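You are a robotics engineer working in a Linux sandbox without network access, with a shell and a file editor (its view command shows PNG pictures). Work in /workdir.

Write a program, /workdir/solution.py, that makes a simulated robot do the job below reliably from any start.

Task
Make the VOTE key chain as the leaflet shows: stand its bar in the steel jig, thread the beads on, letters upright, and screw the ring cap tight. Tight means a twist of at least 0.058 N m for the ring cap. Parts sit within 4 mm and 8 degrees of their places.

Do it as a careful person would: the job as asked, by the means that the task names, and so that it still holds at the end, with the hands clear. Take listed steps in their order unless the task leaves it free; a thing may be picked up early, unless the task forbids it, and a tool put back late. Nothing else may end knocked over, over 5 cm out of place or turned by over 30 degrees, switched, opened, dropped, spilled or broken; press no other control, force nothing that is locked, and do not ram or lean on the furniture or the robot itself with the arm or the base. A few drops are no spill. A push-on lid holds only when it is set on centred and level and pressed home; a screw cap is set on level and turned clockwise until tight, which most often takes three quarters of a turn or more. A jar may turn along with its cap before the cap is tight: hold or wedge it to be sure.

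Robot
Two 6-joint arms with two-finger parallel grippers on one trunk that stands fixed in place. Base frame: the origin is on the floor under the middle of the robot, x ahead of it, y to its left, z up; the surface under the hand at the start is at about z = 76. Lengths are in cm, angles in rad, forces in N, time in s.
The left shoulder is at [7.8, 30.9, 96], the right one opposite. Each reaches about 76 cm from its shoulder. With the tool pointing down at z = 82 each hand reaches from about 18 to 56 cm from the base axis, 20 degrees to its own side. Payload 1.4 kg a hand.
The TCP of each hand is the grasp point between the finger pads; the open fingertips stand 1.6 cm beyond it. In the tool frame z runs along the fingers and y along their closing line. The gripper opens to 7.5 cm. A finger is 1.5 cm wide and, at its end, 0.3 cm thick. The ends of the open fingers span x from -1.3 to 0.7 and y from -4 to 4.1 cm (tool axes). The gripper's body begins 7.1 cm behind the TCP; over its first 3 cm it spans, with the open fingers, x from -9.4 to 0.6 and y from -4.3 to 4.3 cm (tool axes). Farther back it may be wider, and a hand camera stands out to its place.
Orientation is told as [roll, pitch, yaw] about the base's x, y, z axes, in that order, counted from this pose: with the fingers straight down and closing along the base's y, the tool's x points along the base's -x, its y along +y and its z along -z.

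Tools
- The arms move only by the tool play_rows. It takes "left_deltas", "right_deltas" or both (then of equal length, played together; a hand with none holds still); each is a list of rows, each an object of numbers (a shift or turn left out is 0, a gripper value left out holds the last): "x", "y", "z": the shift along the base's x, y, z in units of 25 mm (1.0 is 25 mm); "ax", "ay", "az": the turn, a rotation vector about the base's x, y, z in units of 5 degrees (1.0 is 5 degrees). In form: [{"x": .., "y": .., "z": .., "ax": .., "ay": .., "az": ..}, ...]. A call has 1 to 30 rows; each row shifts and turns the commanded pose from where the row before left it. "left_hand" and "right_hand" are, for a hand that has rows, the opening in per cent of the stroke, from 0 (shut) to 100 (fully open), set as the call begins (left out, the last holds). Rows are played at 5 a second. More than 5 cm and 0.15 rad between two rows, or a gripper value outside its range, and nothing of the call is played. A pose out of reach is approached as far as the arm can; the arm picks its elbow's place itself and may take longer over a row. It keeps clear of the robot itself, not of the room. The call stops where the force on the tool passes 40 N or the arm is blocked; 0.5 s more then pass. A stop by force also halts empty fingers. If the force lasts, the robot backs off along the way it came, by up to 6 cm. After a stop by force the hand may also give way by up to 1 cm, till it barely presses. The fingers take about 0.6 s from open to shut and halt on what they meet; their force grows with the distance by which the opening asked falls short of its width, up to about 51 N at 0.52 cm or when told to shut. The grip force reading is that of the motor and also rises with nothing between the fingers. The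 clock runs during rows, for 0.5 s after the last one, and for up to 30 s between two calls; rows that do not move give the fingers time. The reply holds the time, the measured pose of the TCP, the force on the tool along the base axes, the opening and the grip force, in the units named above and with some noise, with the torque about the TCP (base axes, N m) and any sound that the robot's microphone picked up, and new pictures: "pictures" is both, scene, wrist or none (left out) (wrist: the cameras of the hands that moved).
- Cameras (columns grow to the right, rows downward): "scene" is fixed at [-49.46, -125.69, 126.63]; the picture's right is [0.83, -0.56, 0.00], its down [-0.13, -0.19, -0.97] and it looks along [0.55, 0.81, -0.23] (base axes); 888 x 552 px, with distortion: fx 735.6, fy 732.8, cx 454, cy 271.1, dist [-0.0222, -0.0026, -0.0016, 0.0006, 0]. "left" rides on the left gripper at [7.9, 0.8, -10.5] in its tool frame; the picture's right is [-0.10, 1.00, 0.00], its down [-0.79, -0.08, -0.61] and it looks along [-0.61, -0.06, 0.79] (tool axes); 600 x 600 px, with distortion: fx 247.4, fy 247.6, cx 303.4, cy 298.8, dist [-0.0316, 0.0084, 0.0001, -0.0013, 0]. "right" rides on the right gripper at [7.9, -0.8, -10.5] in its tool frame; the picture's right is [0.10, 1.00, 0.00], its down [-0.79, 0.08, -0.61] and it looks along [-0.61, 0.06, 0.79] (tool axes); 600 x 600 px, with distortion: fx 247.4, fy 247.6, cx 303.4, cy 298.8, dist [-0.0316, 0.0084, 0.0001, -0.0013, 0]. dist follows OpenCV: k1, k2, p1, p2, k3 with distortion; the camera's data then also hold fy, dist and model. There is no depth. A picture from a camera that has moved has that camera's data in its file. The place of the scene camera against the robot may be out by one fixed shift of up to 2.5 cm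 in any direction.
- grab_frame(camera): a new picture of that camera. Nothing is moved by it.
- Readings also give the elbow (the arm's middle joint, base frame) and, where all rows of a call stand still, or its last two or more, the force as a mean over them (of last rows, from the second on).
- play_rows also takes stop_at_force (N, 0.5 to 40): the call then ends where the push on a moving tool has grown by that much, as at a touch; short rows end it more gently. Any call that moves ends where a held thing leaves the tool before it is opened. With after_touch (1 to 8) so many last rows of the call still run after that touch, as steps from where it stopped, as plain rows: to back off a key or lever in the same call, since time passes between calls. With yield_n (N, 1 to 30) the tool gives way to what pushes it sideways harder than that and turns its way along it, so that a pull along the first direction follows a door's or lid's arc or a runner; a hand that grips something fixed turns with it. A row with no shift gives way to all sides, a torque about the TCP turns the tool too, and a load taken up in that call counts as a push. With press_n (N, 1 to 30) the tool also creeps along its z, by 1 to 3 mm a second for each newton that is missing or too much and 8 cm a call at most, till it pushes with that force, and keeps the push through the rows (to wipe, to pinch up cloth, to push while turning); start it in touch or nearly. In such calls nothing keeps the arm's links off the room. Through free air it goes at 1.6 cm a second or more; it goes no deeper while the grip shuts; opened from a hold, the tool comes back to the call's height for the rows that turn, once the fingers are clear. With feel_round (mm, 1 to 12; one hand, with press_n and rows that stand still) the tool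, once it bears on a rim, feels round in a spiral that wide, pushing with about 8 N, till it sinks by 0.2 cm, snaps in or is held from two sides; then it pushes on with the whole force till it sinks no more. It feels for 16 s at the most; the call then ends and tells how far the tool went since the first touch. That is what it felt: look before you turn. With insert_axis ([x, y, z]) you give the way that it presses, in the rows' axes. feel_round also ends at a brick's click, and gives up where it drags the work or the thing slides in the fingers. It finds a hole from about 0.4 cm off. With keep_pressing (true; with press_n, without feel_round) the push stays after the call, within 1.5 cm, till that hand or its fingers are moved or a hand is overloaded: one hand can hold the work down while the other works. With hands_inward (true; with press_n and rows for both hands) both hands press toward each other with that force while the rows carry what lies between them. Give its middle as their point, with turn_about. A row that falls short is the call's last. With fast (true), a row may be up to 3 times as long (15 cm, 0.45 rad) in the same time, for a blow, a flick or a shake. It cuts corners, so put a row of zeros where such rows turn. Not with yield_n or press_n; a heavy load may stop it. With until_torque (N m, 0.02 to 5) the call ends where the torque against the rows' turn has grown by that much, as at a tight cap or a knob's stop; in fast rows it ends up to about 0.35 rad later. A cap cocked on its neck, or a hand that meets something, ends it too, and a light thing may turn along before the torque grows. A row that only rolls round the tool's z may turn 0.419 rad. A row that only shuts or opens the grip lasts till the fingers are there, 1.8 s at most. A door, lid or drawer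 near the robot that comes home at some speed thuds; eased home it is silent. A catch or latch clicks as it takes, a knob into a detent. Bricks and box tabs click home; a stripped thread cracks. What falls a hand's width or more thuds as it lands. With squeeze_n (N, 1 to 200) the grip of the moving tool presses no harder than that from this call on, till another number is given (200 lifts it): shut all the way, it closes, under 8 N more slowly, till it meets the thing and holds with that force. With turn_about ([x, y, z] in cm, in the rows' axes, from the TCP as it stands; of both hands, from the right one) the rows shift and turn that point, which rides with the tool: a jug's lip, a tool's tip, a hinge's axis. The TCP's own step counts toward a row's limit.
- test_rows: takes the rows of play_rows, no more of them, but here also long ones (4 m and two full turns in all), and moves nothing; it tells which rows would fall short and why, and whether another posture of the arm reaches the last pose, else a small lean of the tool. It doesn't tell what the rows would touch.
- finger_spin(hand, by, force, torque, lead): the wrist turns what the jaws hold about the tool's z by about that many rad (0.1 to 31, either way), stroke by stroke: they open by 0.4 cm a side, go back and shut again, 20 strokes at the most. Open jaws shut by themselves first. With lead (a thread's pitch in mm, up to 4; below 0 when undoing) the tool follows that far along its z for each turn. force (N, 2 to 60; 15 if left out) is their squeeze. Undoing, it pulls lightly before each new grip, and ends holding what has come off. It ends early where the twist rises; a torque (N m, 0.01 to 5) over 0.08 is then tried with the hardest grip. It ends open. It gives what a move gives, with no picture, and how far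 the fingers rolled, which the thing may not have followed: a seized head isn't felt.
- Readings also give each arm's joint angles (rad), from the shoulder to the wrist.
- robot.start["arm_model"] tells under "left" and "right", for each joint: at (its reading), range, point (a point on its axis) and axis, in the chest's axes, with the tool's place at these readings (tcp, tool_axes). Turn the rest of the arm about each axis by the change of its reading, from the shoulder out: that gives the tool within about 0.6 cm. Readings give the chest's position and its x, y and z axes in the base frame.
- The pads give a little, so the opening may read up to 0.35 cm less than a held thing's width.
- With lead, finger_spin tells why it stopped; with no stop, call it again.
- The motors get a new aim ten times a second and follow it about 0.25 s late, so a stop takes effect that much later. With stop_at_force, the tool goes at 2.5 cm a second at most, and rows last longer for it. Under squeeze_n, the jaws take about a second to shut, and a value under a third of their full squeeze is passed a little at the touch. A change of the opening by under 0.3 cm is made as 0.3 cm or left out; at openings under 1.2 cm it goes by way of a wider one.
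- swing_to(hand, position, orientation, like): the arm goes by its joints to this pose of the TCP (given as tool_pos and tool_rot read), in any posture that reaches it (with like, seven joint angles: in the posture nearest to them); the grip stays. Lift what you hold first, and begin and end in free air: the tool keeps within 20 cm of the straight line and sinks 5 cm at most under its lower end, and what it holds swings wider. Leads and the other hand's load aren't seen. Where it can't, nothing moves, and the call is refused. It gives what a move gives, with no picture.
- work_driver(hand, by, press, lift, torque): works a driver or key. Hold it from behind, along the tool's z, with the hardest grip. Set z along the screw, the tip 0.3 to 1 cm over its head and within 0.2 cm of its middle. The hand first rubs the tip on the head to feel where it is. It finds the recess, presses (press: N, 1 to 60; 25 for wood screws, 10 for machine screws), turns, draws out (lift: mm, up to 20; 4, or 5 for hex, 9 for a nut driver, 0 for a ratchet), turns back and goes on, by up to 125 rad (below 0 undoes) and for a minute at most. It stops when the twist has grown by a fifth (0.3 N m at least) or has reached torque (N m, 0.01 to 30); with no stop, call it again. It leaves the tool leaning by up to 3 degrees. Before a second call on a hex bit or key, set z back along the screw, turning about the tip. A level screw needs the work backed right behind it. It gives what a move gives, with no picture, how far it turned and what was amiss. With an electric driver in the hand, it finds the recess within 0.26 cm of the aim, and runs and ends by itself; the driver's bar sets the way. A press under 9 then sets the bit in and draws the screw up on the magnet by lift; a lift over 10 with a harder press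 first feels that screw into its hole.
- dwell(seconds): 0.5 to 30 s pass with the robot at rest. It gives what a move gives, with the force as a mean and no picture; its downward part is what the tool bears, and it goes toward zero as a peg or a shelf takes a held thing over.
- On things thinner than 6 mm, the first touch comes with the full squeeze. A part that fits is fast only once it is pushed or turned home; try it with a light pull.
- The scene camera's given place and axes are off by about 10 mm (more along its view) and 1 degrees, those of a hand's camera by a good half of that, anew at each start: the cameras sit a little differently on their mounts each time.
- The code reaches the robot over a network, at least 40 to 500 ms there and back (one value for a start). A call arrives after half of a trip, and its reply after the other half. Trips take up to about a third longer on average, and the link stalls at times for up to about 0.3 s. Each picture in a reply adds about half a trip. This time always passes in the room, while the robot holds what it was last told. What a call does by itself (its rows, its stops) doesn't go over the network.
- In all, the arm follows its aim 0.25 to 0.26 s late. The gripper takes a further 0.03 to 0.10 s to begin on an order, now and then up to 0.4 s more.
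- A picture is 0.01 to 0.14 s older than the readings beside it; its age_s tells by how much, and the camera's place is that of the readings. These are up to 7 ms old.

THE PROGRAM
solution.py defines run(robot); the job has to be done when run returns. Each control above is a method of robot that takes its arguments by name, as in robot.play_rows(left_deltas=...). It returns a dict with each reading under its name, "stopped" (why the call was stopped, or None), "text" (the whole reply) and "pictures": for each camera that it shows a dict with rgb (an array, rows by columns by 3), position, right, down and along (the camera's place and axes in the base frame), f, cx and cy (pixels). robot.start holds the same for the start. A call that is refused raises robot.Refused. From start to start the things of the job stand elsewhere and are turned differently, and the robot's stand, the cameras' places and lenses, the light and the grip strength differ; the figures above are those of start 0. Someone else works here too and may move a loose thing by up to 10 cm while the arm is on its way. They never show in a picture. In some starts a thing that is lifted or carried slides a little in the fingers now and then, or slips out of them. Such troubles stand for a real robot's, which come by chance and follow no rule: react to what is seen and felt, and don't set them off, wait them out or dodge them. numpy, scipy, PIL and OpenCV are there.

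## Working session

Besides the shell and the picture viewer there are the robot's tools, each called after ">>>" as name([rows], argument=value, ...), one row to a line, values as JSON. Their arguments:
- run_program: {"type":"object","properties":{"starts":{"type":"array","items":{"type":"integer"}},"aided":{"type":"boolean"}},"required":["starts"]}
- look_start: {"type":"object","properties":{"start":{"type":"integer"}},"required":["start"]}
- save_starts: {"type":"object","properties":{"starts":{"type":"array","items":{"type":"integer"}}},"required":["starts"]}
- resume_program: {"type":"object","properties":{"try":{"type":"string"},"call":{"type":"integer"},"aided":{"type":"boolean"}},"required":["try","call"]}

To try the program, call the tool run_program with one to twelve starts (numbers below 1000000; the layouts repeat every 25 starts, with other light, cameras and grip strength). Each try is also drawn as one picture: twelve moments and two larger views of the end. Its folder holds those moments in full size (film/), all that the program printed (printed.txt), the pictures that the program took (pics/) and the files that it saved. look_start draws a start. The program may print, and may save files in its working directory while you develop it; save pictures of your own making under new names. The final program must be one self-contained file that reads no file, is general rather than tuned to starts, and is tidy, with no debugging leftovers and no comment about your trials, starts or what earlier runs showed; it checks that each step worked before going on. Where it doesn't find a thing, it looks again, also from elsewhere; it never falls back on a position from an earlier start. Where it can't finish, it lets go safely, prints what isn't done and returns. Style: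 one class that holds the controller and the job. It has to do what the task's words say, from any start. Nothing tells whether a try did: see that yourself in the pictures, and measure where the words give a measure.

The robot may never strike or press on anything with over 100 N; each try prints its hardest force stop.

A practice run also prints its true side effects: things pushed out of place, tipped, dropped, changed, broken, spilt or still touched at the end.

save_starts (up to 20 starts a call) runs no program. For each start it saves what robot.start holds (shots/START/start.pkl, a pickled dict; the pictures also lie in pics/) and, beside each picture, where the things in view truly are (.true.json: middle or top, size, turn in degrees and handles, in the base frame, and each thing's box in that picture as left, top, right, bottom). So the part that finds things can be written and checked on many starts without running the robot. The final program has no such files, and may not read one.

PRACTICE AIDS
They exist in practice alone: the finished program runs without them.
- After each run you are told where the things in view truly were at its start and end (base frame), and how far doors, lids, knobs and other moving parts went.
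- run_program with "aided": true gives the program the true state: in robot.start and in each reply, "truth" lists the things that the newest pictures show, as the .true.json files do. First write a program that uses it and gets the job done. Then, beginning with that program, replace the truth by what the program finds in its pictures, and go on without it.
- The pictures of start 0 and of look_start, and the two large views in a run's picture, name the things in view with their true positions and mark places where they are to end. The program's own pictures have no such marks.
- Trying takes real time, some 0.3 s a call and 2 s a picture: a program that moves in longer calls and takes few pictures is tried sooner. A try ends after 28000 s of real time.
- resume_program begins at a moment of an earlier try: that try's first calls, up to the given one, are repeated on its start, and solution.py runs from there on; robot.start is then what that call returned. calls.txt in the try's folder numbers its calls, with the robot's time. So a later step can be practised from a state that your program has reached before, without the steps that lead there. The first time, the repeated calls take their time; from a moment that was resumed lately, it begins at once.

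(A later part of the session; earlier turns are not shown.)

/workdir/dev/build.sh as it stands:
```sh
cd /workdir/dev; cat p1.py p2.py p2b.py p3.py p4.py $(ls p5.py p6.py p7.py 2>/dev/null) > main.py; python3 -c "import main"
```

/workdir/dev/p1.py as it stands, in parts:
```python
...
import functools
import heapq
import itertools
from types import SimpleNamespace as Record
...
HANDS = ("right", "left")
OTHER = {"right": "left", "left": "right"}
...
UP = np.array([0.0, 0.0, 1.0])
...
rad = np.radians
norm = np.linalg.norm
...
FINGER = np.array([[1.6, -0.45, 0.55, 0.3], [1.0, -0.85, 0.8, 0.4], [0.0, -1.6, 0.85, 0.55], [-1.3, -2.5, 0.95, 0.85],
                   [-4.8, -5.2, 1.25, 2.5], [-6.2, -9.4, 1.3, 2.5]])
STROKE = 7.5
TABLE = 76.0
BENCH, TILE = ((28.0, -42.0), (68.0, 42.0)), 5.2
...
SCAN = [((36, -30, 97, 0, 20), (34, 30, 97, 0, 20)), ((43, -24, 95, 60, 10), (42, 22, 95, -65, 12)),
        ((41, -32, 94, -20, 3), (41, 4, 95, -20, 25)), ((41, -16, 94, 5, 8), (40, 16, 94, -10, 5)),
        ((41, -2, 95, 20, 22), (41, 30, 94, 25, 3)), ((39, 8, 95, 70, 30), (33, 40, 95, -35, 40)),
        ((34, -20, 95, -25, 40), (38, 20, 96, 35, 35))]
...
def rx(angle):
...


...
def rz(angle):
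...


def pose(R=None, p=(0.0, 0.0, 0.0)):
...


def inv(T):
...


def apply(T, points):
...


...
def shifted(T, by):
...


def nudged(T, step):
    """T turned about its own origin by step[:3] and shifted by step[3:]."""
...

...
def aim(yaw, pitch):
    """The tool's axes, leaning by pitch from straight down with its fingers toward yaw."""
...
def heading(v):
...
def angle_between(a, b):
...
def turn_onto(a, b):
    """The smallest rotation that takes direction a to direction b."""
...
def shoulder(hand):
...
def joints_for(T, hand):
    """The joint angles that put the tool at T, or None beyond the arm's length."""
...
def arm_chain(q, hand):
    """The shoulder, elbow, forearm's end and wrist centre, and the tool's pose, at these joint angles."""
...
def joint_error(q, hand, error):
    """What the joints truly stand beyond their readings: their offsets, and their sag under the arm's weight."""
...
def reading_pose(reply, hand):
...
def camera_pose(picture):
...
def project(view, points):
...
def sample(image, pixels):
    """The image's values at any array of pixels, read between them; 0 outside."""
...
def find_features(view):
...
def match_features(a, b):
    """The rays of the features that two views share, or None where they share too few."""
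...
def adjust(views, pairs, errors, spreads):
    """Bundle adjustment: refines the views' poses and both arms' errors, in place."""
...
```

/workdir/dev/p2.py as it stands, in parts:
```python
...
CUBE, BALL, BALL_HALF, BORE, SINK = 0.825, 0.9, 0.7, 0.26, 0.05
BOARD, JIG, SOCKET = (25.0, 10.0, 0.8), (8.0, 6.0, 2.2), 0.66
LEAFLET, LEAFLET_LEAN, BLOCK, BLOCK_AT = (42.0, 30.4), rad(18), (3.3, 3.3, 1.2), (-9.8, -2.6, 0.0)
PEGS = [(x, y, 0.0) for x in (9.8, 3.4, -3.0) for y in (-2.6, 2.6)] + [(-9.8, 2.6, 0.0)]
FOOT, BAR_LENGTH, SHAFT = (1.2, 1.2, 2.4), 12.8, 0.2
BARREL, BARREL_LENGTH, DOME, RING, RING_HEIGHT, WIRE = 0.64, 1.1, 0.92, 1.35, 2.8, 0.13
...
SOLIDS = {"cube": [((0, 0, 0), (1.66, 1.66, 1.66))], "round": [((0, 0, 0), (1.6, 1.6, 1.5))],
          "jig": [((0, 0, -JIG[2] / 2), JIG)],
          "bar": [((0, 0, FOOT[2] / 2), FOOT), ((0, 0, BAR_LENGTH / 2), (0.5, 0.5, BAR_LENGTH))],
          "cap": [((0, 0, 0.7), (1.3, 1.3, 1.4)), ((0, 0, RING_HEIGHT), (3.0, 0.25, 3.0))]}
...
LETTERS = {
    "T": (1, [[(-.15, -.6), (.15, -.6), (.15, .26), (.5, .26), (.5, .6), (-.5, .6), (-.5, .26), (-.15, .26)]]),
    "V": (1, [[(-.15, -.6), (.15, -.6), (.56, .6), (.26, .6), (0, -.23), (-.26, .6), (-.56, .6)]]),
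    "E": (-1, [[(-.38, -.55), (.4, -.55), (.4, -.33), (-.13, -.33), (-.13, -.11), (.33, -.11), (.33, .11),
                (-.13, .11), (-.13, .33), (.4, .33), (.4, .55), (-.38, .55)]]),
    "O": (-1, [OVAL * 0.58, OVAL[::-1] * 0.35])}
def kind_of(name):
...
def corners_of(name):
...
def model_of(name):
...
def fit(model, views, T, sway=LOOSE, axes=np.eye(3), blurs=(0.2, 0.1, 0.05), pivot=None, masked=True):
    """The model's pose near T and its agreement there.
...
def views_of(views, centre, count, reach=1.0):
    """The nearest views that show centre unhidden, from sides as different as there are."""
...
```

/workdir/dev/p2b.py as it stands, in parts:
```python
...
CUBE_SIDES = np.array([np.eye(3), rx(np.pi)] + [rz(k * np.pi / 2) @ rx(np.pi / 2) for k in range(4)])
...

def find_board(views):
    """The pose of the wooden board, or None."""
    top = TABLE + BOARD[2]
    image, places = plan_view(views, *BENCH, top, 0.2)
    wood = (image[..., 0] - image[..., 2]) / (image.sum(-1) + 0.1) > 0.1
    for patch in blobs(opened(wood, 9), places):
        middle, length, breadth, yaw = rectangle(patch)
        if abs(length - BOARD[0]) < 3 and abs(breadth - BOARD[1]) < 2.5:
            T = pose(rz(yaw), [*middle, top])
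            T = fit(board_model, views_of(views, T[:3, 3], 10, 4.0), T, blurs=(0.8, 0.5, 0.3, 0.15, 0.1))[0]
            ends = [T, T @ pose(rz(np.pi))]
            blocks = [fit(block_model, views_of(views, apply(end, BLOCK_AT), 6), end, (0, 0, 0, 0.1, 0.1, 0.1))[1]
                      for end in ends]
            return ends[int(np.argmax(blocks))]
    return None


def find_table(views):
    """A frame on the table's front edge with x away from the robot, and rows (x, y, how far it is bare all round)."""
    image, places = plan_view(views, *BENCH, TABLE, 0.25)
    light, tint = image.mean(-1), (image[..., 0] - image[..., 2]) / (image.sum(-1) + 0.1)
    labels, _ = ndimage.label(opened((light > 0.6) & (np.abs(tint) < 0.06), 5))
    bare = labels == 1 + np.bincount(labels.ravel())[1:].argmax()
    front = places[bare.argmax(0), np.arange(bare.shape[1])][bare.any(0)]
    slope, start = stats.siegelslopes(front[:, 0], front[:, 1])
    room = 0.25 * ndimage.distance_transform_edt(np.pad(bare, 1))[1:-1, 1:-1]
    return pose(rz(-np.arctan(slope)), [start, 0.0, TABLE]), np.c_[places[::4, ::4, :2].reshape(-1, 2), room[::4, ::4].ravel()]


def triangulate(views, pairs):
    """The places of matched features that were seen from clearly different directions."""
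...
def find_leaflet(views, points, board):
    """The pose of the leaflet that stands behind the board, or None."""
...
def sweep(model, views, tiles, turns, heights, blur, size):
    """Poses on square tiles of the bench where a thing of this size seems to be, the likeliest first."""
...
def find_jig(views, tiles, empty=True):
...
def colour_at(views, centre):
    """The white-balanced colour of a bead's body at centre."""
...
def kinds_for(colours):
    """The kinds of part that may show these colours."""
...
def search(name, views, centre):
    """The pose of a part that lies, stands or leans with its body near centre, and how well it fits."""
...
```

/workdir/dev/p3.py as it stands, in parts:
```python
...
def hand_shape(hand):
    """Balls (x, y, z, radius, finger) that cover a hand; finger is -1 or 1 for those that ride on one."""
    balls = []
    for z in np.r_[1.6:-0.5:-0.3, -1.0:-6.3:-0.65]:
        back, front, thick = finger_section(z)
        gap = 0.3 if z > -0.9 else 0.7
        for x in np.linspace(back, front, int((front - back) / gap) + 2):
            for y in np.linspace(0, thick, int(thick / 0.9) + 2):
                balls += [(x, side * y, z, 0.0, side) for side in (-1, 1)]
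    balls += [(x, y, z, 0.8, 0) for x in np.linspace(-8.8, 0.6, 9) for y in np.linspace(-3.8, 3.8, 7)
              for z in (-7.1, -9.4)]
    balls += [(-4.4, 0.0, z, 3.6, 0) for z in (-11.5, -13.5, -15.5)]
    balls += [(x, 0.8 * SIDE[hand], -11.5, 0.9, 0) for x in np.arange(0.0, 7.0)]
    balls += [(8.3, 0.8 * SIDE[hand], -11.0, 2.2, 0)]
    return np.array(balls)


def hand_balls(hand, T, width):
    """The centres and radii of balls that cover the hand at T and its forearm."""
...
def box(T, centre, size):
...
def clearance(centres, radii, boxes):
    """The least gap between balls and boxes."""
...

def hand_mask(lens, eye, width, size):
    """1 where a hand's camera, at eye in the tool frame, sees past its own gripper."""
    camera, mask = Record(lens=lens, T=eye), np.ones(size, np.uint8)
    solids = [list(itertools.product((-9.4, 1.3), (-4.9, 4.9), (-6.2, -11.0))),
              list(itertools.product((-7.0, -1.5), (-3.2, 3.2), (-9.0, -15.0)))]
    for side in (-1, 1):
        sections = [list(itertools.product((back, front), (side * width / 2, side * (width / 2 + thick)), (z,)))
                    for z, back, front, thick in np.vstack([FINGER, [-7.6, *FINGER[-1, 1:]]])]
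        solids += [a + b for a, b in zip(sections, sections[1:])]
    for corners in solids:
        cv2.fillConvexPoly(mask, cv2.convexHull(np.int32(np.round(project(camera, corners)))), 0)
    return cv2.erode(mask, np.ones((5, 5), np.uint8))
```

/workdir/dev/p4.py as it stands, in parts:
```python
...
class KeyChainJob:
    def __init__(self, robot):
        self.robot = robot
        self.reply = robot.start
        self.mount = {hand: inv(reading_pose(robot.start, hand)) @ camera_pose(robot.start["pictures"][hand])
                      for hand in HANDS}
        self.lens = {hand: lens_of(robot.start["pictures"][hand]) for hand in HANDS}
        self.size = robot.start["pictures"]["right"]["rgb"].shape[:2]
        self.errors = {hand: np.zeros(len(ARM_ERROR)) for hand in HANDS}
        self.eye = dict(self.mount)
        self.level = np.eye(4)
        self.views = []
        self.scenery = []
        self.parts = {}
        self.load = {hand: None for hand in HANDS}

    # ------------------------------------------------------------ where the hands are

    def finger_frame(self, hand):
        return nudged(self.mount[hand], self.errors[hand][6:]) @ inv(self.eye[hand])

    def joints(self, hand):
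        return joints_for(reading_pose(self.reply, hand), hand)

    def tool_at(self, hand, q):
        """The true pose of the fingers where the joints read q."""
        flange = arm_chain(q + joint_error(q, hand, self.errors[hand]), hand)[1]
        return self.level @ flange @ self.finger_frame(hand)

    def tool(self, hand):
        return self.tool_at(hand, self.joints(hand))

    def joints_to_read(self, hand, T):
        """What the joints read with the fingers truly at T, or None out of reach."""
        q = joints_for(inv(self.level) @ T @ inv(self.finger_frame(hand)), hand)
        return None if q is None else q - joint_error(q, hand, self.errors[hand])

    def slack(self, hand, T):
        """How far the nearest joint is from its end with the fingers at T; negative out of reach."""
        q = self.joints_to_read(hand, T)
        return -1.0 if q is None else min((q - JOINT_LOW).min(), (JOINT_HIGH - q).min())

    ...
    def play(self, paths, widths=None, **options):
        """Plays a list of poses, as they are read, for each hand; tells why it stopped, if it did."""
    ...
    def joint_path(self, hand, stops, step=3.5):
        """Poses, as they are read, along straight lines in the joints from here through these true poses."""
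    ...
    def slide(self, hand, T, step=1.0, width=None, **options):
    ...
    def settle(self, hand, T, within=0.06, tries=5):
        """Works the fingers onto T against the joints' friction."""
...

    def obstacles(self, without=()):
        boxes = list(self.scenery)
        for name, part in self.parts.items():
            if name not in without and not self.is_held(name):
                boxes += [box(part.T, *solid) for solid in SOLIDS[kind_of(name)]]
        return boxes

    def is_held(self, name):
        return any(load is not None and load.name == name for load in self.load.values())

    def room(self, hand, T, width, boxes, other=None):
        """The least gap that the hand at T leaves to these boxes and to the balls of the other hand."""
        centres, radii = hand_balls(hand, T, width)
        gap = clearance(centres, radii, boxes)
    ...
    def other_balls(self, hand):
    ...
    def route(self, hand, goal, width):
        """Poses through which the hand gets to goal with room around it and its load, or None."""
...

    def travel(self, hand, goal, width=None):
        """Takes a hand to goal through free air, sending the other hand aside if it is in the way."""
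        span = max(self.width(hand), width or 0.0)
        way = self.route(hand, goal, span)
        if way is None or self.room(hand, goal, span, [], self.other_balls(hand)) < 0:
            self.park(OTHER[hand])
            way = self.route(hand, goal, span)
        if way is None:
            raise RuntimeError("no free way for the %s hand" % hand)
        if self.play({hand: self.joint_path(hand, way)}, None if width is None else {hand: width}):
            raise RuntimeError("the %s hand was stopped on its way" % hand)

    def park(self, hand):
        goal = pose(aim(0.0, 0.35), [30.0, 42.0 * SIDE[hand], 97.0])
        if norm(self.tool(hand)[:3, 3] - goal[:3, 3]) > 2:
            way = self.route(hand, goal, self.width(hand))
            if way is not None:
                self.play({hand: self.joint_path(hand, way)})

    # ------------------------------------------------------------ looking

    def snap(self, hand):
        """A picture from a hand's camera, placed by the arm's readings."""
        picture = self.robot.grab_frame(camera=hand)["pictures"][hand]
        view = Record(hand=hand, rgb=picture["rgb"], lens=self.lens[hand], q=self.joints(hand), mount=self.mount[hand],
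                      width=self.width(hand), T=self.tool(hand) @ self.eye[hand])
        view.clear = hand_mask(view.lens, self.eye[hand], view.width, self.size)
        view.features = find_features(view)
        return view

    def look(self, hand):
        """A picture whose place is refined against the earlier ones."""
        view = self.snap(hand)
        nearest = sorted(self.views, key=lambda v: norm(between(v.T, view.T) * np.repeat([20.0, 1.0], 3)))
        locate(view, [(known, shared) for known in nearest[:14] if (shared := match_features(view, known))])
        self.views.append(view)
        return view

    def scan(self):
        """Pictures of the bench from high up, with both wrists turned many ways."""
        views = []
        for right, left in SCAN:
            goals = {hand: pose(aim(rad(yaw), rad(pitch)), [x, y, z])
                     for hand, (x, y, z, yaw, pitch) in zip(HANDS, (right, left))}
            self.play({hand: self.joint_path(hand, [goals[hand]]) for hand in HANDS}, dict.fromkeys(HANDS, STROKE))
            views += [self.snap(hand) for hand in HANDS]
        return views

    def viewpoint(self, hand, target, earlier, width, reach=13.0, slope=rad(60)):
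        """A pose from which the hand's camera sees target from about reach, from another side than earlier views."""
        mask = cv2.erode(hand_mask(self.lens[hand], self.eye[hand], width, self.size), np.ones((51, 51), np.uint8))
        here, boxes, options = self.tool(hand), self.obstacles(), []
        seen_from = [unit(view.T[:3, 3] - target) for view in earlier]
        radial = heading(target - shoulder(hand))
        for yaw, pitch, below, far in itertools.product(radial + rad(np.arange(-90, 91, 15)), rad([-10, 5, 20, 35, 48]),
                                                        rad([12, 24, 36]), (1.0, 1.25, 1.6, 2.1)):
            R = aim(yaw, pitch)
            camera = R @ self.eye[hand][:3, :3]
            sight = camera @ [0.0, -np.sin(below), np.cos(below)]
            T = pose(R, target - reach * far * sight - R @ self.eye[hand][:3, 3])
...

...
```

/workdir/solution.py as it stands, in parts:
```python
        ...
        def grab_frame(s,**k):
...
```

View /workdir/tmp/a.jpg

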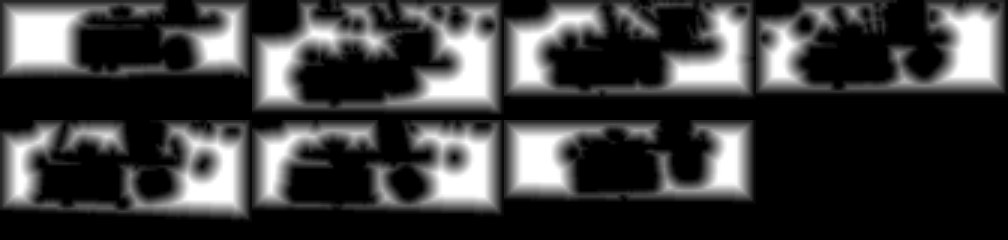

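```bash
cd /workdir; python3 - <<'E'
s=open('dev/p2b.py').read()
s=s.replace('''    bare = labels == 1 + np.bincount(labels.ravel())[1:].argmax()
''','''    bare = (labels > 0) & (np.bincount(labels.ravel())[labels] > 2400)
''')
s=s.replace('''def find_board(views):
    """The pose of the wooden board, or None."""''','''def find_board(views):
    """The pose of the wooden board, or None."""''')
s+='''

def squared_up(name, T):
    """T without its tilt, where the part rests nearly flat on one of its faces."""
    axes = T[:3, :3].T if kind_of(name) == "cube" else T[None, :3, 2]
    axis = axes[np.abs(axes[:, 2]).argmax()]
    axis = axis * np.sign(axis[2])
    within = {"cube": 10, "round": 14}.get(kind_of(name), 5)
    return pose(turn_onto(axis, UP) @ T[:3, :3], T[:3, 3]) if angle_between(axis, UP) < rad(within) else T
'''
open('dev/p2b.py','w').write(s)

s=open('dev/p3.py').read()
a=s.index("def hand_mask")
s=s[:a]+'''def hand_mask(lens, eye, width, size):
    """1 where a camera, at eye in a gripper's tool frame, sees past that gripper."""
    camera, mask = Record(lens=lens, T=eye), np.ones(size, np.uint8)
    solids = [list(itertools.product((-9.4, 1.3), (-4.9, 4.9), (-6.2, -11.0))),
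              list(itertools.product((-7.0, -1.5), (-3.2, 3.2), (-9.0, -15.0)))]
    for side in (-1, 1):
        sections = [list(itertools.product((back, front), (side * width / 2, side * (width / 2 + thick)), (z,)))
                    for z, back, front, thick in np.vstack([FINGER, [-7.6, *FINGER[-1, 1:]]])]
        solids += [a + b for a, b in zip(sections, sections[1:])]
    for corners in solids:
        if apply(inv(eye), corners)[:, 2].min() > 0.5:
            cv2.fillConvexPoly(mask, cv2.convexHull(np.int32(np.round(project(camera, corners)))), 0)
    return cv2.erode(mask, np.ones((3, 3), np.uint8))


# ---------------------------------------------------------------- ways to hold and to rest the parts

PITCHES, YAWS = rad(np.arange(-180, 180, 7.5)), rad(np.arange(0, 360, 15))


def grasp(key, R, point, inside, width, spare=1.2, cost=0.0):
    """A hold with the tool's axes R and the part's point at inside in the tool frame.

    Holds that the part's symmetry makes alike have the same key.
    """
    return Record(key=key, T=pose(R, point - R @ inside), point=np.array(point, float), width=width,
                  opening=width + spare, cost=cost)


@functools.cache
def grasps_for(kind):
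    found, centre = [], np.zeros(3)
    for k, pitch in enumerate(PITCHES):
        if kind == "cube":
            for depth, spare, cost in ((1.15, 1.2, 0.0), (1.15, 0.6, 0.5), (1.55, 0.8, 0.8), (1.85, 0.6, 1.5)):
                how = (centre, (0.1, 0.0, depth), 2 * CUBE, spare, cost)
                found += [grasp(("letters", k), aim(yaw, pitch), *how) for yaw in YAWS[::6]]
                found += [grasp(("holes", s, k % 12), rx(s * np.pi / 2) @ aim(0.0, pitch), *how) for s in (-1, 1)]
        elif kind == "round":
            for spare, cost in ((1.2, 0.0), (0.6, 0.5)):
                found += [grasp(("waist", k), aim(yaw, pitch), centre, (0.15, 0.0, 1.15), 2 * BALL, spare, cost)
                          for yaw in YAWS]
        elif kind == "bar":
            found += [grasp(("shaft", k, j % 6), aim(yaw, pitch), 7.0 * UP, (0.0, 0.0, 0.5), 2 * SHAFT, 1.6)
                      for j, yaw in enumerate(YAWS)]
        else:
            found += [grasp(("ring", k), aim(yaw, pitch), RING_HEIGHT * UP, (0.1, 0.0, 1.3), 2 * (RING + WIRE), 1.0)
                      for yaw in YAWS[6::12]]
    return found


def rests_for(kind):
    """The poses in which a part may be put down, over the origin."""
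    if kind == "cube":
        return [pose(rz(yaw) @ side, CUBE * UP) for side in CUBE_SIDES for yaw in YAWS[:6]]
    if kind == "round":
        return [pose(side, BALL_HALF * UP) for side in CUBE_SIDES[:2]]
    if kind == "bar":
        return [pose(rz(yaw)) @ pose(rx(np.pi / 2), (0.0, 5.0, FOOT[0] / 2)) for yaw in YAWS]
    lying = [pose(rz(yaw)) @ pose(rx(rad(97)), (0.0, 2.0, 0.78)) for yaw in YAWS]
    return lying + [pose(rz(yaw)) for yaw in YAWS[:12]]
'''
s=s.replace("balls += [(x, y, z, 0.8, 0) for x","balls += [(x, y, z, 1.0, 0) for x").replace("-11.0, 2.2, 0)]","-11.0, 2.4, 0)]")
open('dev/p3.py','w').write(s)

s=open('dev/p4.py').read()
a=s.index("        self.eye = dict(self.mount)"); b=s.index("    def slack(")
s=s[:a]+'''        self.level = np.eye(4)
        self.views, self.pairs = [], []
        self.board = self.edge = self.leaflet = self.bare = None
        self.parts, self.last_seen = {}, {}
        self.load = dict.fromkeys(HANDS)
        self.threaded = []

    # ------------------------------------------------------------ where the hands are

    def eye(self, hand):
        return nudged(self.mount[hand], self.errors[hand][6:])

    def joints(self, hand):
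        return joints_for(reading_pose(self.reply, hand), hand)

    def tool_at(self, hand, q):
        """The true pose of the fingers where the joints read q."""
        return self.level @ arm_chain(q + joint_error(q, hand, self.errors[hand]), hand)[1]

    def tool(self, hand):
        return self.tool_at(hand, self.joints(hand))

    def joints_to_read(self, hand, T):
        """What the joints read with the fingers truly at T, or None out of reach."""
        q = joints_for(inv(self.level) @ T, hand)
        return None if q is None else q - joint_error(q, hand, self.errors[hand])

'''+s[b:]
a=s.index("    def obstacles("); b=s.index("    def is_held")
s=s[:a]+'''    def obstacles(self, without=()):
        """Boxes that cover the bench and what stands on it."""
        boxes = [box(self.edge, (39.7, 0.0, -2.5), (80.0, 300.0, 5.0)), box(self.board, -BOARD[2] / 2 * UP, BOARD),
                 box(self.board, BLOCK_AT + BLOCK[2] / 2 * UP, BLOCK),
                 box(self.leaflet, (4.6, 0.0, 15.5), (10.0, LEAFLET[0] + 1.5, 32.0)),
                 box(self.edge, (apply(inv(self.edge), self.leaflet[:3, 3])[0] + 20.0, 0.0, 15.0), (20.0, 300.0, 30.0))]
        boxes += [box(self.board, peg + 0.2 * UP, (0.35, 0.35, 0.5)) for peg in PEGS]
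        for name, T in self.parts.items():
            if name not in without and not self.is_held(name):
                boxes += [box(T, *solid) for solid in SOLIDS[kind_of(name)]]
        return boxes

'''+s[b:]
a=s.index("    # ------------------------------------------------------------ looking")
s=s[:a]+'''    # ------------------------------------------------------------ looking

    def snap(self, hand):
        """A picture from a hand's camera, placed by the arm's readings."""
        picture = self.robot.grab_frame(camera=hand)["pictures"][hand]
        q = joints_for(camera_pose(picture) @ inv(self.mount[hand]), hand)
        view = Record(hand=hand, rgb=picture["rgb"], lens=self.lens[hand], q=q, mount=self.mount[hand],
                      T=self.tool_at(hand, q) @ self.eye(hand))
        view.clear = hand_mask(view.lens, self.eye(hand), self.width(hand), self.size)
        view.clear &= hand_mask(view.lens, inv(self.tool(OTHER[hand])) @ view.T, self.width(OTHER[hand]), self.size)
        return view

    def viewpoint(self, hand, target, eyes, reach=13.0, slope=rad(60), apart=0.7, other=None):
        """A pose from which the hand's camera sees target from about reach and slope, and from apart from eyes."""
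        eye, width, here = self.eye(hand), self.width(hand), self.tool(hand)
        mask = cv2.erode(hand_mask(self.lens[hand], eye, width, self.size), np.ones((51, 51), np.uint8))
        boxes, options = self.obstacles() + [box(self.edge, (40.0, 0.0, 2.5), (80.0, 300.0, 5.0))], []
        for yaw, pitch, below in itertools.product(heading(target - shoulder(hand)) + rad(np.arange(-90, 91, 15)),
                                                   rad([-10, 5, 20, 35, 48, 60]), rad([0, 12, 24, 36])):
            R = aim(yaw, pitch)
            sight = eye[:3, :3] @ [0.0, -np.sin(below), np.cos(below)]
            if sample(mask, project(Record(lens=self.lens[hand], T=eye), eye[:3, 3] + sight)) < 1:
                continue
            sight = R @ sight
            novelty = min([angle_between(sight, target - other_eye) for other_eye in eyes] + [apart])
            for far in (1.0, 1.25, 1.6, 2.1):
                T = pose(R, target - reach * far * sight - R @ eye[:3, 3])
                way = 0.1 * norm(T[:3, :3] - here[:3, :3]) + norm(T[:3, 3] - here[:3, 3]) / 100
                options.append((far + 0.8 * abs(np.arcsin(-sight[2]) - slope) - 2 * novelty + way, T))
        for cost, T in sorted(options, key=lambda option: option[0]):
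            if self.slack(hand, T) > 0.06 and self.room(hand, T, width, boxes, other) > 1.5:
                return cost, T
        return np.inf, None

    def inspect(self, target, count, hands=HANDS, **how):
        """New views of a place from different sides."""
        views = []
        for _ in range(count):
            eyes = [view.T[:3, 3] for view in views]
            options = [(*self.viewpoint(hand, target, eyes, **how), hand) for hand in hands if self.load[hand] is None]
            for _, T, hand in sorted(options, key=lambda option: option[0]):
                if T is not None and self.try_travel(hand, T):
                    views.append(self.snap(hand))
                    break
        return views
'''
a=s.index("    def travel("); b=s.index("    def park(")
s=s[:a]+'''    def try_travel(self, hand, goal, width=None):
        """Takes a hand to goal through free air, sending the other hand aside if need be; False with no free way."""
        span = max(self.width(hand), width or 0.0)
        if self.room(hand, goal, span, [], self.other_balls(hand)) < 1.0 or (way := self.route(hand, goal, span)) is None:
            self.park(OTHER[hand])
            way = self.route(hand, goal, span)
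        if way is not None and self.play({hand: self.joint_path(hand, way)}, None if width is None else {hand: width}):
            raise RuntimeError("the %s hand was stopped on its way" % hand)
        return way is not None

    def travel(self, hand, goal, width=None):
        if self.slack(hand, goal) < 0 or not self.try_travel(hand, goal, width):
            raise RuntimeError("no free way for the %s hand" % hand)

'''+s[b:]
open('dev/p4.py','w').write(s)
E
cat > dev/p5.py <<'E'

    # ------------------------------------------------------------ getting to know the bench

    def calibrate(self, views, spreads):
        """Learns the arms' errors from these views and the earlier ones, and levels the frame on the board."""
        for view in views:
            view.features = find_features(view)
            self.pairs += [(len(self.views), k, *shared) for k, known in enumerate(self.views)
                           if (shared := match_features(view, known))]
            self.views.append(view)
        for view in self.views:
            view.T = inv(self.level) @ view.T
        adjust(self.views, self.pairs, self.errors, spreads)
        board = find_board(self.views[:2 * len(SCAN)])
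        if board is None:
            raise RuntimeError("the board is not to be seen")
        board = fit(board_model, views_of(self.views, board[:3, 3], 16, 4.0), board, blurs=(0.15, 0.1))[0]
        self.board = pose(rz(heading(board[:3, 0])), [*board[:2, 3], TABLE + BOARD[2]])
        self.level = self.board @ inv(board)
        for view in self.views:
            view.T = self.level @ view.T

    def tiles(self, centre=None, radius=np.inf):
        """The middles of square tiles that cover the bench round the board, or their part round centre."""
        board, front = (apply(inv(self.edge), T[:3, 3]) for T in (self.board, self.leaflet))
        xs, ys = np.arange(TILE / 2, front[0] + 9, TILE), board[1] + np.arange(-36, 27, TILE)
        tiles = apply(self.edge, list(itertools.product(xs, ys, [0.8])))
        leaflet = self.obstacles()[3:4]
        return [tile for tile in tiles if clearance(tile[None], np.zeros(1), leaflet) > -1.5
                and (centre is None or np.hypot(*(tile - centre)[:2]) < radius)]

    def scan(self):
        """Pictures of the bench from high up, with both wrists turned many ways."""
        views = []
        for right, left in SCAN:
            goals = {hand: pose(aim(rad(yaw), rad(pitch)), [x, y, z])
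                     for hand, (x, y, z, yaw, pitch) in zip(HANDS, (right, left))}
            self.play({hand: self.joint_path(hand, [goals[hand]]) for hand in HANDS}, dict.fromkeys(HANDS, STROKE))
            views += [self.snap(hand) for hand in HANDS]
        return views

    def map_bench(self):
        """Finds the table's edge, the leaflet, the jig and the bar, which the hands have to keep clear of."""
        high = self.views[:2 * len(SCAN)]
        self.edge, self.bare = find_table(high)
        self.leaflet = find_leaflet(high, triangulate(self.views, self.pairs), self.board)
        if self.leaflet is None:
            raise RuntimeError("the leaflet is not to be seen")
        known = self.parts.get("jig")
        self.parts = {}
        jig, score = find_jig(self.views, self.tiles() if known is None else self.tiles(known[:3, 3], TILE))
        if score < 0.3:
            raise RuntimeError("the jig is not to be seen")
        self.parts["jig"] = jig
        self.identify(["bar"], self.views, [apply(self.board, BLOCK_AT + 1.5 * UP)], 0.3)

    def survey(self):
        self.views, self.pairs, self.parts = [], [], {}
        self.calibrate(self.scan(), (20, 12, 8, 5, 3, 2, 1.5, 1, 0.7, 0.5, 0.5, 0.5))
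        self.map_bench()
        jig, views = self.parts["jig"][:3, 3], []
        along = sorted((apply(self.board, (x, y, 0.0)) for x, y in ((-9, -4), (-5, 3), (0, -4), (5, 3), (11, -2))),
                       key=lambda place: place[1])
        for place in along[::-1]:
            views += self.inspect(place, 2, ("left",), reach=15.0, slope=rad(50))
        self.park("left")
        for place in along[2::-1] + [jig]:
            views += self.inspect(place, 2, ("right",), reach=15.0, slope=rad(50))
        views += self.inspect(jig + 9 * UP, 3, ("right",), reach=15.0, slope=rad(20), apart=1.0)
        self.calibrate(views, (6, 4, 3, 2, 1.5, 1, 0.7, 0.5, 0.5))
        self.map_bench()
        self.look_for(["bar", "cap"] + BEADS, [self.views[:2 * len(SCAN)], self.views], self.views, self.tiles())

    # ------------------------------------------------------------ finding the parts

    def identify(self, names, views, places, least):
        """Enters those of the named parts that the views show at these places; gives the places left in doubt."""
        doubtful = []
        for place in places:
            missing = [name for name in names if name not in self.parts]
            seen = views_of(views, place, 6)
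            taken = self.obstacles()[3:5] + self.obstacles()[5 + len(PEGS):]
            if not missing or len(seen) < 2 or clearance(place[None], np.zeros(1), taken) < 0.35:
                continue
            kinds = kinds_for(colour_at(seen, place))
            wanted = {name.split()[-1]: name for name in missing[::-1]}
            if not any(kind in wanted for kind in kinds):
                continue
            best = (-1.0, None, None)
            for kind in kinds:
                if best[0] < 0.5 and (kind in wanted or kind in LETTERS):
                    T, score = search(kind, seen, place)
                    best = max(best, (score - 0.06 * (kind == "round"), kind, T), key=lambda found: found[0])
            score, kind, T = best
            if kind in wanted and score >= least:
                self.parts[wanted[kind]] = squared_up(kind, T)
            elif score >= 0.27:
                doubtful.append((-score, tuple(place)))
        return [np.array(place) for _, place in sorted(doubtful)]

    def look_for(self, names, sweeps, views, tiles):
        """Searches the tiles for the named parts, with a closer look at places in doubt; True if all were found."""
        doubtful, tried = [], np.zeros((1, 3))
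        for batch in sweeps:
            if any(name not in self.parts for name in names):
                places = [T[:3, 3] for T in sweep(lump_model, batch, tiles, [np.eye(3)], (0.0, BOARD[2]), 0.2, 1.0)[:20]]
                places = [place for place in places if norm(tried - place, axis=1).min() > 0.5]
                tried = np.vstack([tried] + places)
                doubtful += self.identify(names, views, places, 0.42)
        for place in doubtful[:5]:
            if any(name not in self.parts for name in names):
                self.identify(names, self.inspect(place, 3), [place], 0.36)
        return all(name in self.parts for name in names)

    def lose(self, name):
        self.last_seen[name] = self.parts.pop(name)[:3, 3]

    def refind(self, name):
        """Looks for a part near where it was last seen, and then all over the bench."""
        if name in self.last_seen:
            place = np.r_[self.last_seen[name][:2], TABLE + 1]
            views = self.inspect(place, 4, reach=19.0)
            if self.look_for([name], [views], views, self.tiles(place, 15.0)):
                return
        views, board = [], apply(inv(self.edge), self.board[:3, 3])
        for side in (20, 10, 0, -10, -20, -30):
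            views += self.inspect(apply(self.edge, board + (0.0, side, 0.0)), 3, reach=19.0)
        if not self.look_for([name], [views], views, self.tiles()):
            raise RuntimeError("the %s is not to be found" % name)

    def confirm(self, name, views):
        """Corrects a resting part's pose by these views; False if they don't show it there."""
        T, kind = self.parts[name], kind_of(name)
        model = functools.partial(bar_model, BLOCK[2]) if kind == "bar" else model_of(name)
        turns = {"round": (0.1, 0.1, 0.0), "cube": (0.06, 0.06, 0.06), "cap": (0.05, 0.05, 0.08), "bar": (0.02, 0.02, 0.06)}
        T, score = fit(model, views, T, turns[kind] + (0.13, 0.13, 0.13), T[:3, :3])
        if score < 0.3:
            return False
        self.parts[name] = squared_up(name, T)
        return True
E
cat > dev/p6.py <<'E'

    # ------------------------------------------------------------ planning

    def effort(self, hand, T, opening, boxes, rises=(HOVER,)):
        """How awkward it is for a hand to work at T and at these heights over it; None where it can't."""
        slack = self.slack(hand, T)
        if slack < 0.05 or (slack := min([slack] + [self.slack(hand, shifted(T, rise * UP)) for rise in rises])) < 0.05:
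            return None
        centres, radii = hand_balls(hand, T, opening)
        if clearance(centres, radii, boxes[:2]) < 0.02 or (gap := clearance(centres, radii, boxes[2:])) < 0.1:
            return None
        low = clearance(centres + 0.5 * UP, radii, boxes[:2])
        pitch = np.arctan2(-T[2, 0], -T[2, 2])
        return 0.08 / slack + 0.25 / gap + 0.3 / max(low, 0.1) + 1.5 * (pitch - 0.4) ** 2 + 4 * T[2, 1] ** 2

    def holds_at(self, name, T, hands, boxes, plain=False, known=None, **how):
        """For each hand and kind of hold, the cost and the grasp that take or leave the part at T best."""
        found, known = {}, {} if known is None else known
        for option in grasps_for(kind_of(name)):
            up = T[2, :3] @ option.T[:3, :3]
            if up[2] > -0.15 or abs(up[1]) > 0.6 or (plain and option.cost):
                continue
            tool = T @ option.T
            for hand in hands:
                if (hand, option.key) in found and found[hand, option.key][0] < option.cost + 2.0:
                    continue
                mark = (hand, option.opening, (tool[:3].round(2) + 0.0).tobytes())
                if mark not in known:
                    known[mark] = self.effort(hand, tool, option.opening, boxes, **how)
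                if known[mark] is not None and known[mark] + option.cost < found.get((hand, option.key), (np.inf,))[0]:
                    found[hand, option.key] = (known[mark] + option.cost, option)
        return found

    def spots(self, name):
        """Free places to put a part down: handy for the right hand, for the left, for both, and near the part."""
        reach = norm(corners_of(name), axis=1).max() if kind_of(name) in ("bar", "cap") else 0.0
        places = [np.r_[x, y, TABLE] for x, y, room in self.bare if room >= 2.5 + 0.4 * reach]
        places += [apply(self.board, (x, 0.0, 0.0)) for x in (-6.0, -3.0, 0.2, 3.4, 6.6, 9.8) if reach < 6]
        boxes = self.obstacles([name])
        boxes = boxes[2:5] + boxes[5 + len(PEGS):]
        gaps = np.array([min(clearance(place[None] + UP, np.zeros(1), boxes), 7.0) for place in places])
        places, gaps = np.array(places)[gaps > 2.6 + 0.4 * reach], gaps[gaps > 2.6 + 0.4 * reach]
        far = {hand: np.abs(norm(places[:, :2] - shoulder(hand)[:2], axis=1) - 35) for hand in HANDS}
        near = norm(places - self.parts[name][:3, 3], axis=1)
        costs = (far["right"] + 0.1 * near, far["left"] + 0.3 * near, np.maximum(*far.values()), far["right"] + near)
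        return [places[k] for k in {int(np.argmin(cost - 1.5 * gaps)) for cost in costs}]

    def plan(self, name, goals, rises=(HOVER,), keys=None):
        """The next move that brings a part to one of the goals in the right hand: a hand, a grasp and where to."""
        boxes, move = self.obstacles([name]), 3.0
        onward = {}
        for T in goals:
            for key, (cost, option) in self.holds_at(name, T, ["right"], boxes, True, rises=rises).items():
                if (keys is None or key[1][0] in keys) and cost < onward.get(key, (np.inf,))[0]:
                    onward[key] = (cost, T, option, True)
        first = self.holds_at(name, self.parts[name], HANDS, boxes)

        def best(holds):
            return min([(cost + onward[key][0], key) for key, (cost, _) in holds.items() if key in onward],
                       default=(np.inf, None))

        if best(first)[0] > 7.5:
            known = {}
            rests = [shifted(T, spot) for spot in self.spots(name) for T in rests_for(kind_of(name))]
            rests = [(T, self.holds_at(name, T, HANDS, boxes, True, known)) for T in rests]
            for T, holds in rests * 3:
                rest_cost = best(holds)[0] + move
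                for key, (cost, option) in holds.items():
                    if cost + rest_cost < onward.get(key, (np.inf,))[0]:
                        onward[key] = (cost + rest_cost, T, option, False)
        key = best(first)[1]
        if key is None:
            raise RuntimeError("no way to take the %s" % name)
        _, T, there, final = onward[key]
        here = first[key][1]
        return Record(hand=key[0], grasp=here, to=pose(T[:3, :3] @ there.T[:3, :3] @ here.T[:3, :3].T, T[:3, 3]), final=final)

    # ------------------------------------------------------------ taking and leaving parts

    def grip(self, hand, width, squeeze=None):
        options = {} if squeeze is None else {"squeeze_n": squeeze}
        self.play({hand: [reading_pose(self.reply, hand)]}, {hand: width}, **options)

    def held_pose(self, hand):
        return self.tool(hand) @ self.load[hand].T

    def carrying(self, hand, T):
        """The tool's pose that has the held part at T."""
        return T @ inv(self.load[hand].T)

    def see_load(self, hand, views, sway=0.15):
        """Corrects the held part's pose in the hand by these views; drops it from mind if they don't show it."""
        load, tool = self.load[hand], self.tool(hand)
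        turn = {"bar": (0.01, 0.03, 0.01), "round": (0.03, 0.08, 0.03)}.get(kind_of(load.name), (0.02, 0.08, 0.02))
        T, score = fit(model_of(load.name), views, tool @ load.T, turn + (sway, 0.07, sway), tool[:3, :3],
                       pivot=load.grasp.point)
        if abs(self.width(hand) - load.grasp.width + 0.1) > 0.4 or score < 0.2:
            return False
        load.T = inv(tool) @ T
        self.parts[load.name] = T
        return True

    def pick(self, name, hand, option):
        """Takes a part up; False if it wasn't there or didn't come along."""
        self.travel(hand, shifted(self.parts[name] @ option.T, HOVER * UP), option.opening)
        for height in (2.0, 0.0):
            if not self.confirm(name, [self.snap(hand)]):
                self.lose(name)
                return False
            goal = shifted(self.parts[name] @ option.T, height * UP)
            self.slide(hand, goal, 0.5)
            self.settle(hand, goal)
        self.grip(hand, 0.0, SQUEEZE)
        T = inv(self.tool(hand)) @ self.parts[name]
        self.load[hand] = Record(name=name, grasp=option, T=shifted(T, [0.0, -apply(T, option.point)[1], 0.0]))
        self.slide(hand, shifted(self.tool(hand), 3.0 * UP), 0.5)
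        if self.see_load(hand, [self.snap(hand)]):
            return True
        self.load[hand] = None
        self.lose(name)
        return False

    def let_go(self, hand, away):
        """Opens the fingers and draws them off by away."""
        load = self.load[hand]
        self.parts[load.name], self.load[hand] = self.held_pose(hand), None
        self.grip(hand, load.grasp.width + 0.8)
        self.slide(hand, shifted(self.tool(hand), away), 0.6)

    def put_down(self, hand, T):
        name = self.load[hand].name
        self.travel(hand, shifted(self.carrying(hand, T), 2.5 * UP))
        self.see_load(hand, [self.snap(hand)])
        for height in (0.5, 0.0):
            goal = shifted(self.carrying(hand, T), height * UP)
            self.slide(hand, goal, 0.4)
        self.let_go(hand, HOVER * UP)
        self.parts[name] = T

    def fetch(self, name, goals, **how):
        """Gets a part into the right hand, held so that it can go to one of the goals, and tells which."""
        for _ in range(8):
            if name not in self.parts:
                self.refind(name)
            step = self.plan(name, goals, **how)
            if self.pick(name, step.hand, step.grasp):
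                if step.final:
                    return step.to
                self.put_down(step.hand, step.to)
        raise RuntimeError("the %s could not be taken" % name)
E
python3 - <<'E'
s=open('/workdir/dev/p1.py').read()
s=s.replace("import heapq\n","").replace("STROKE = 7.5\n","STROKE, HOVER, SQUEEZE = 7.5, 4.5, 25.0\nBEADS = [\"first round\", \"E\", \"T\", \"O\", \"V\", \"last round\"]\n")
open('/workdir/dev/p1.py','w').write(s)
E
bash dev/build.sh
```

```text
(no output)
```

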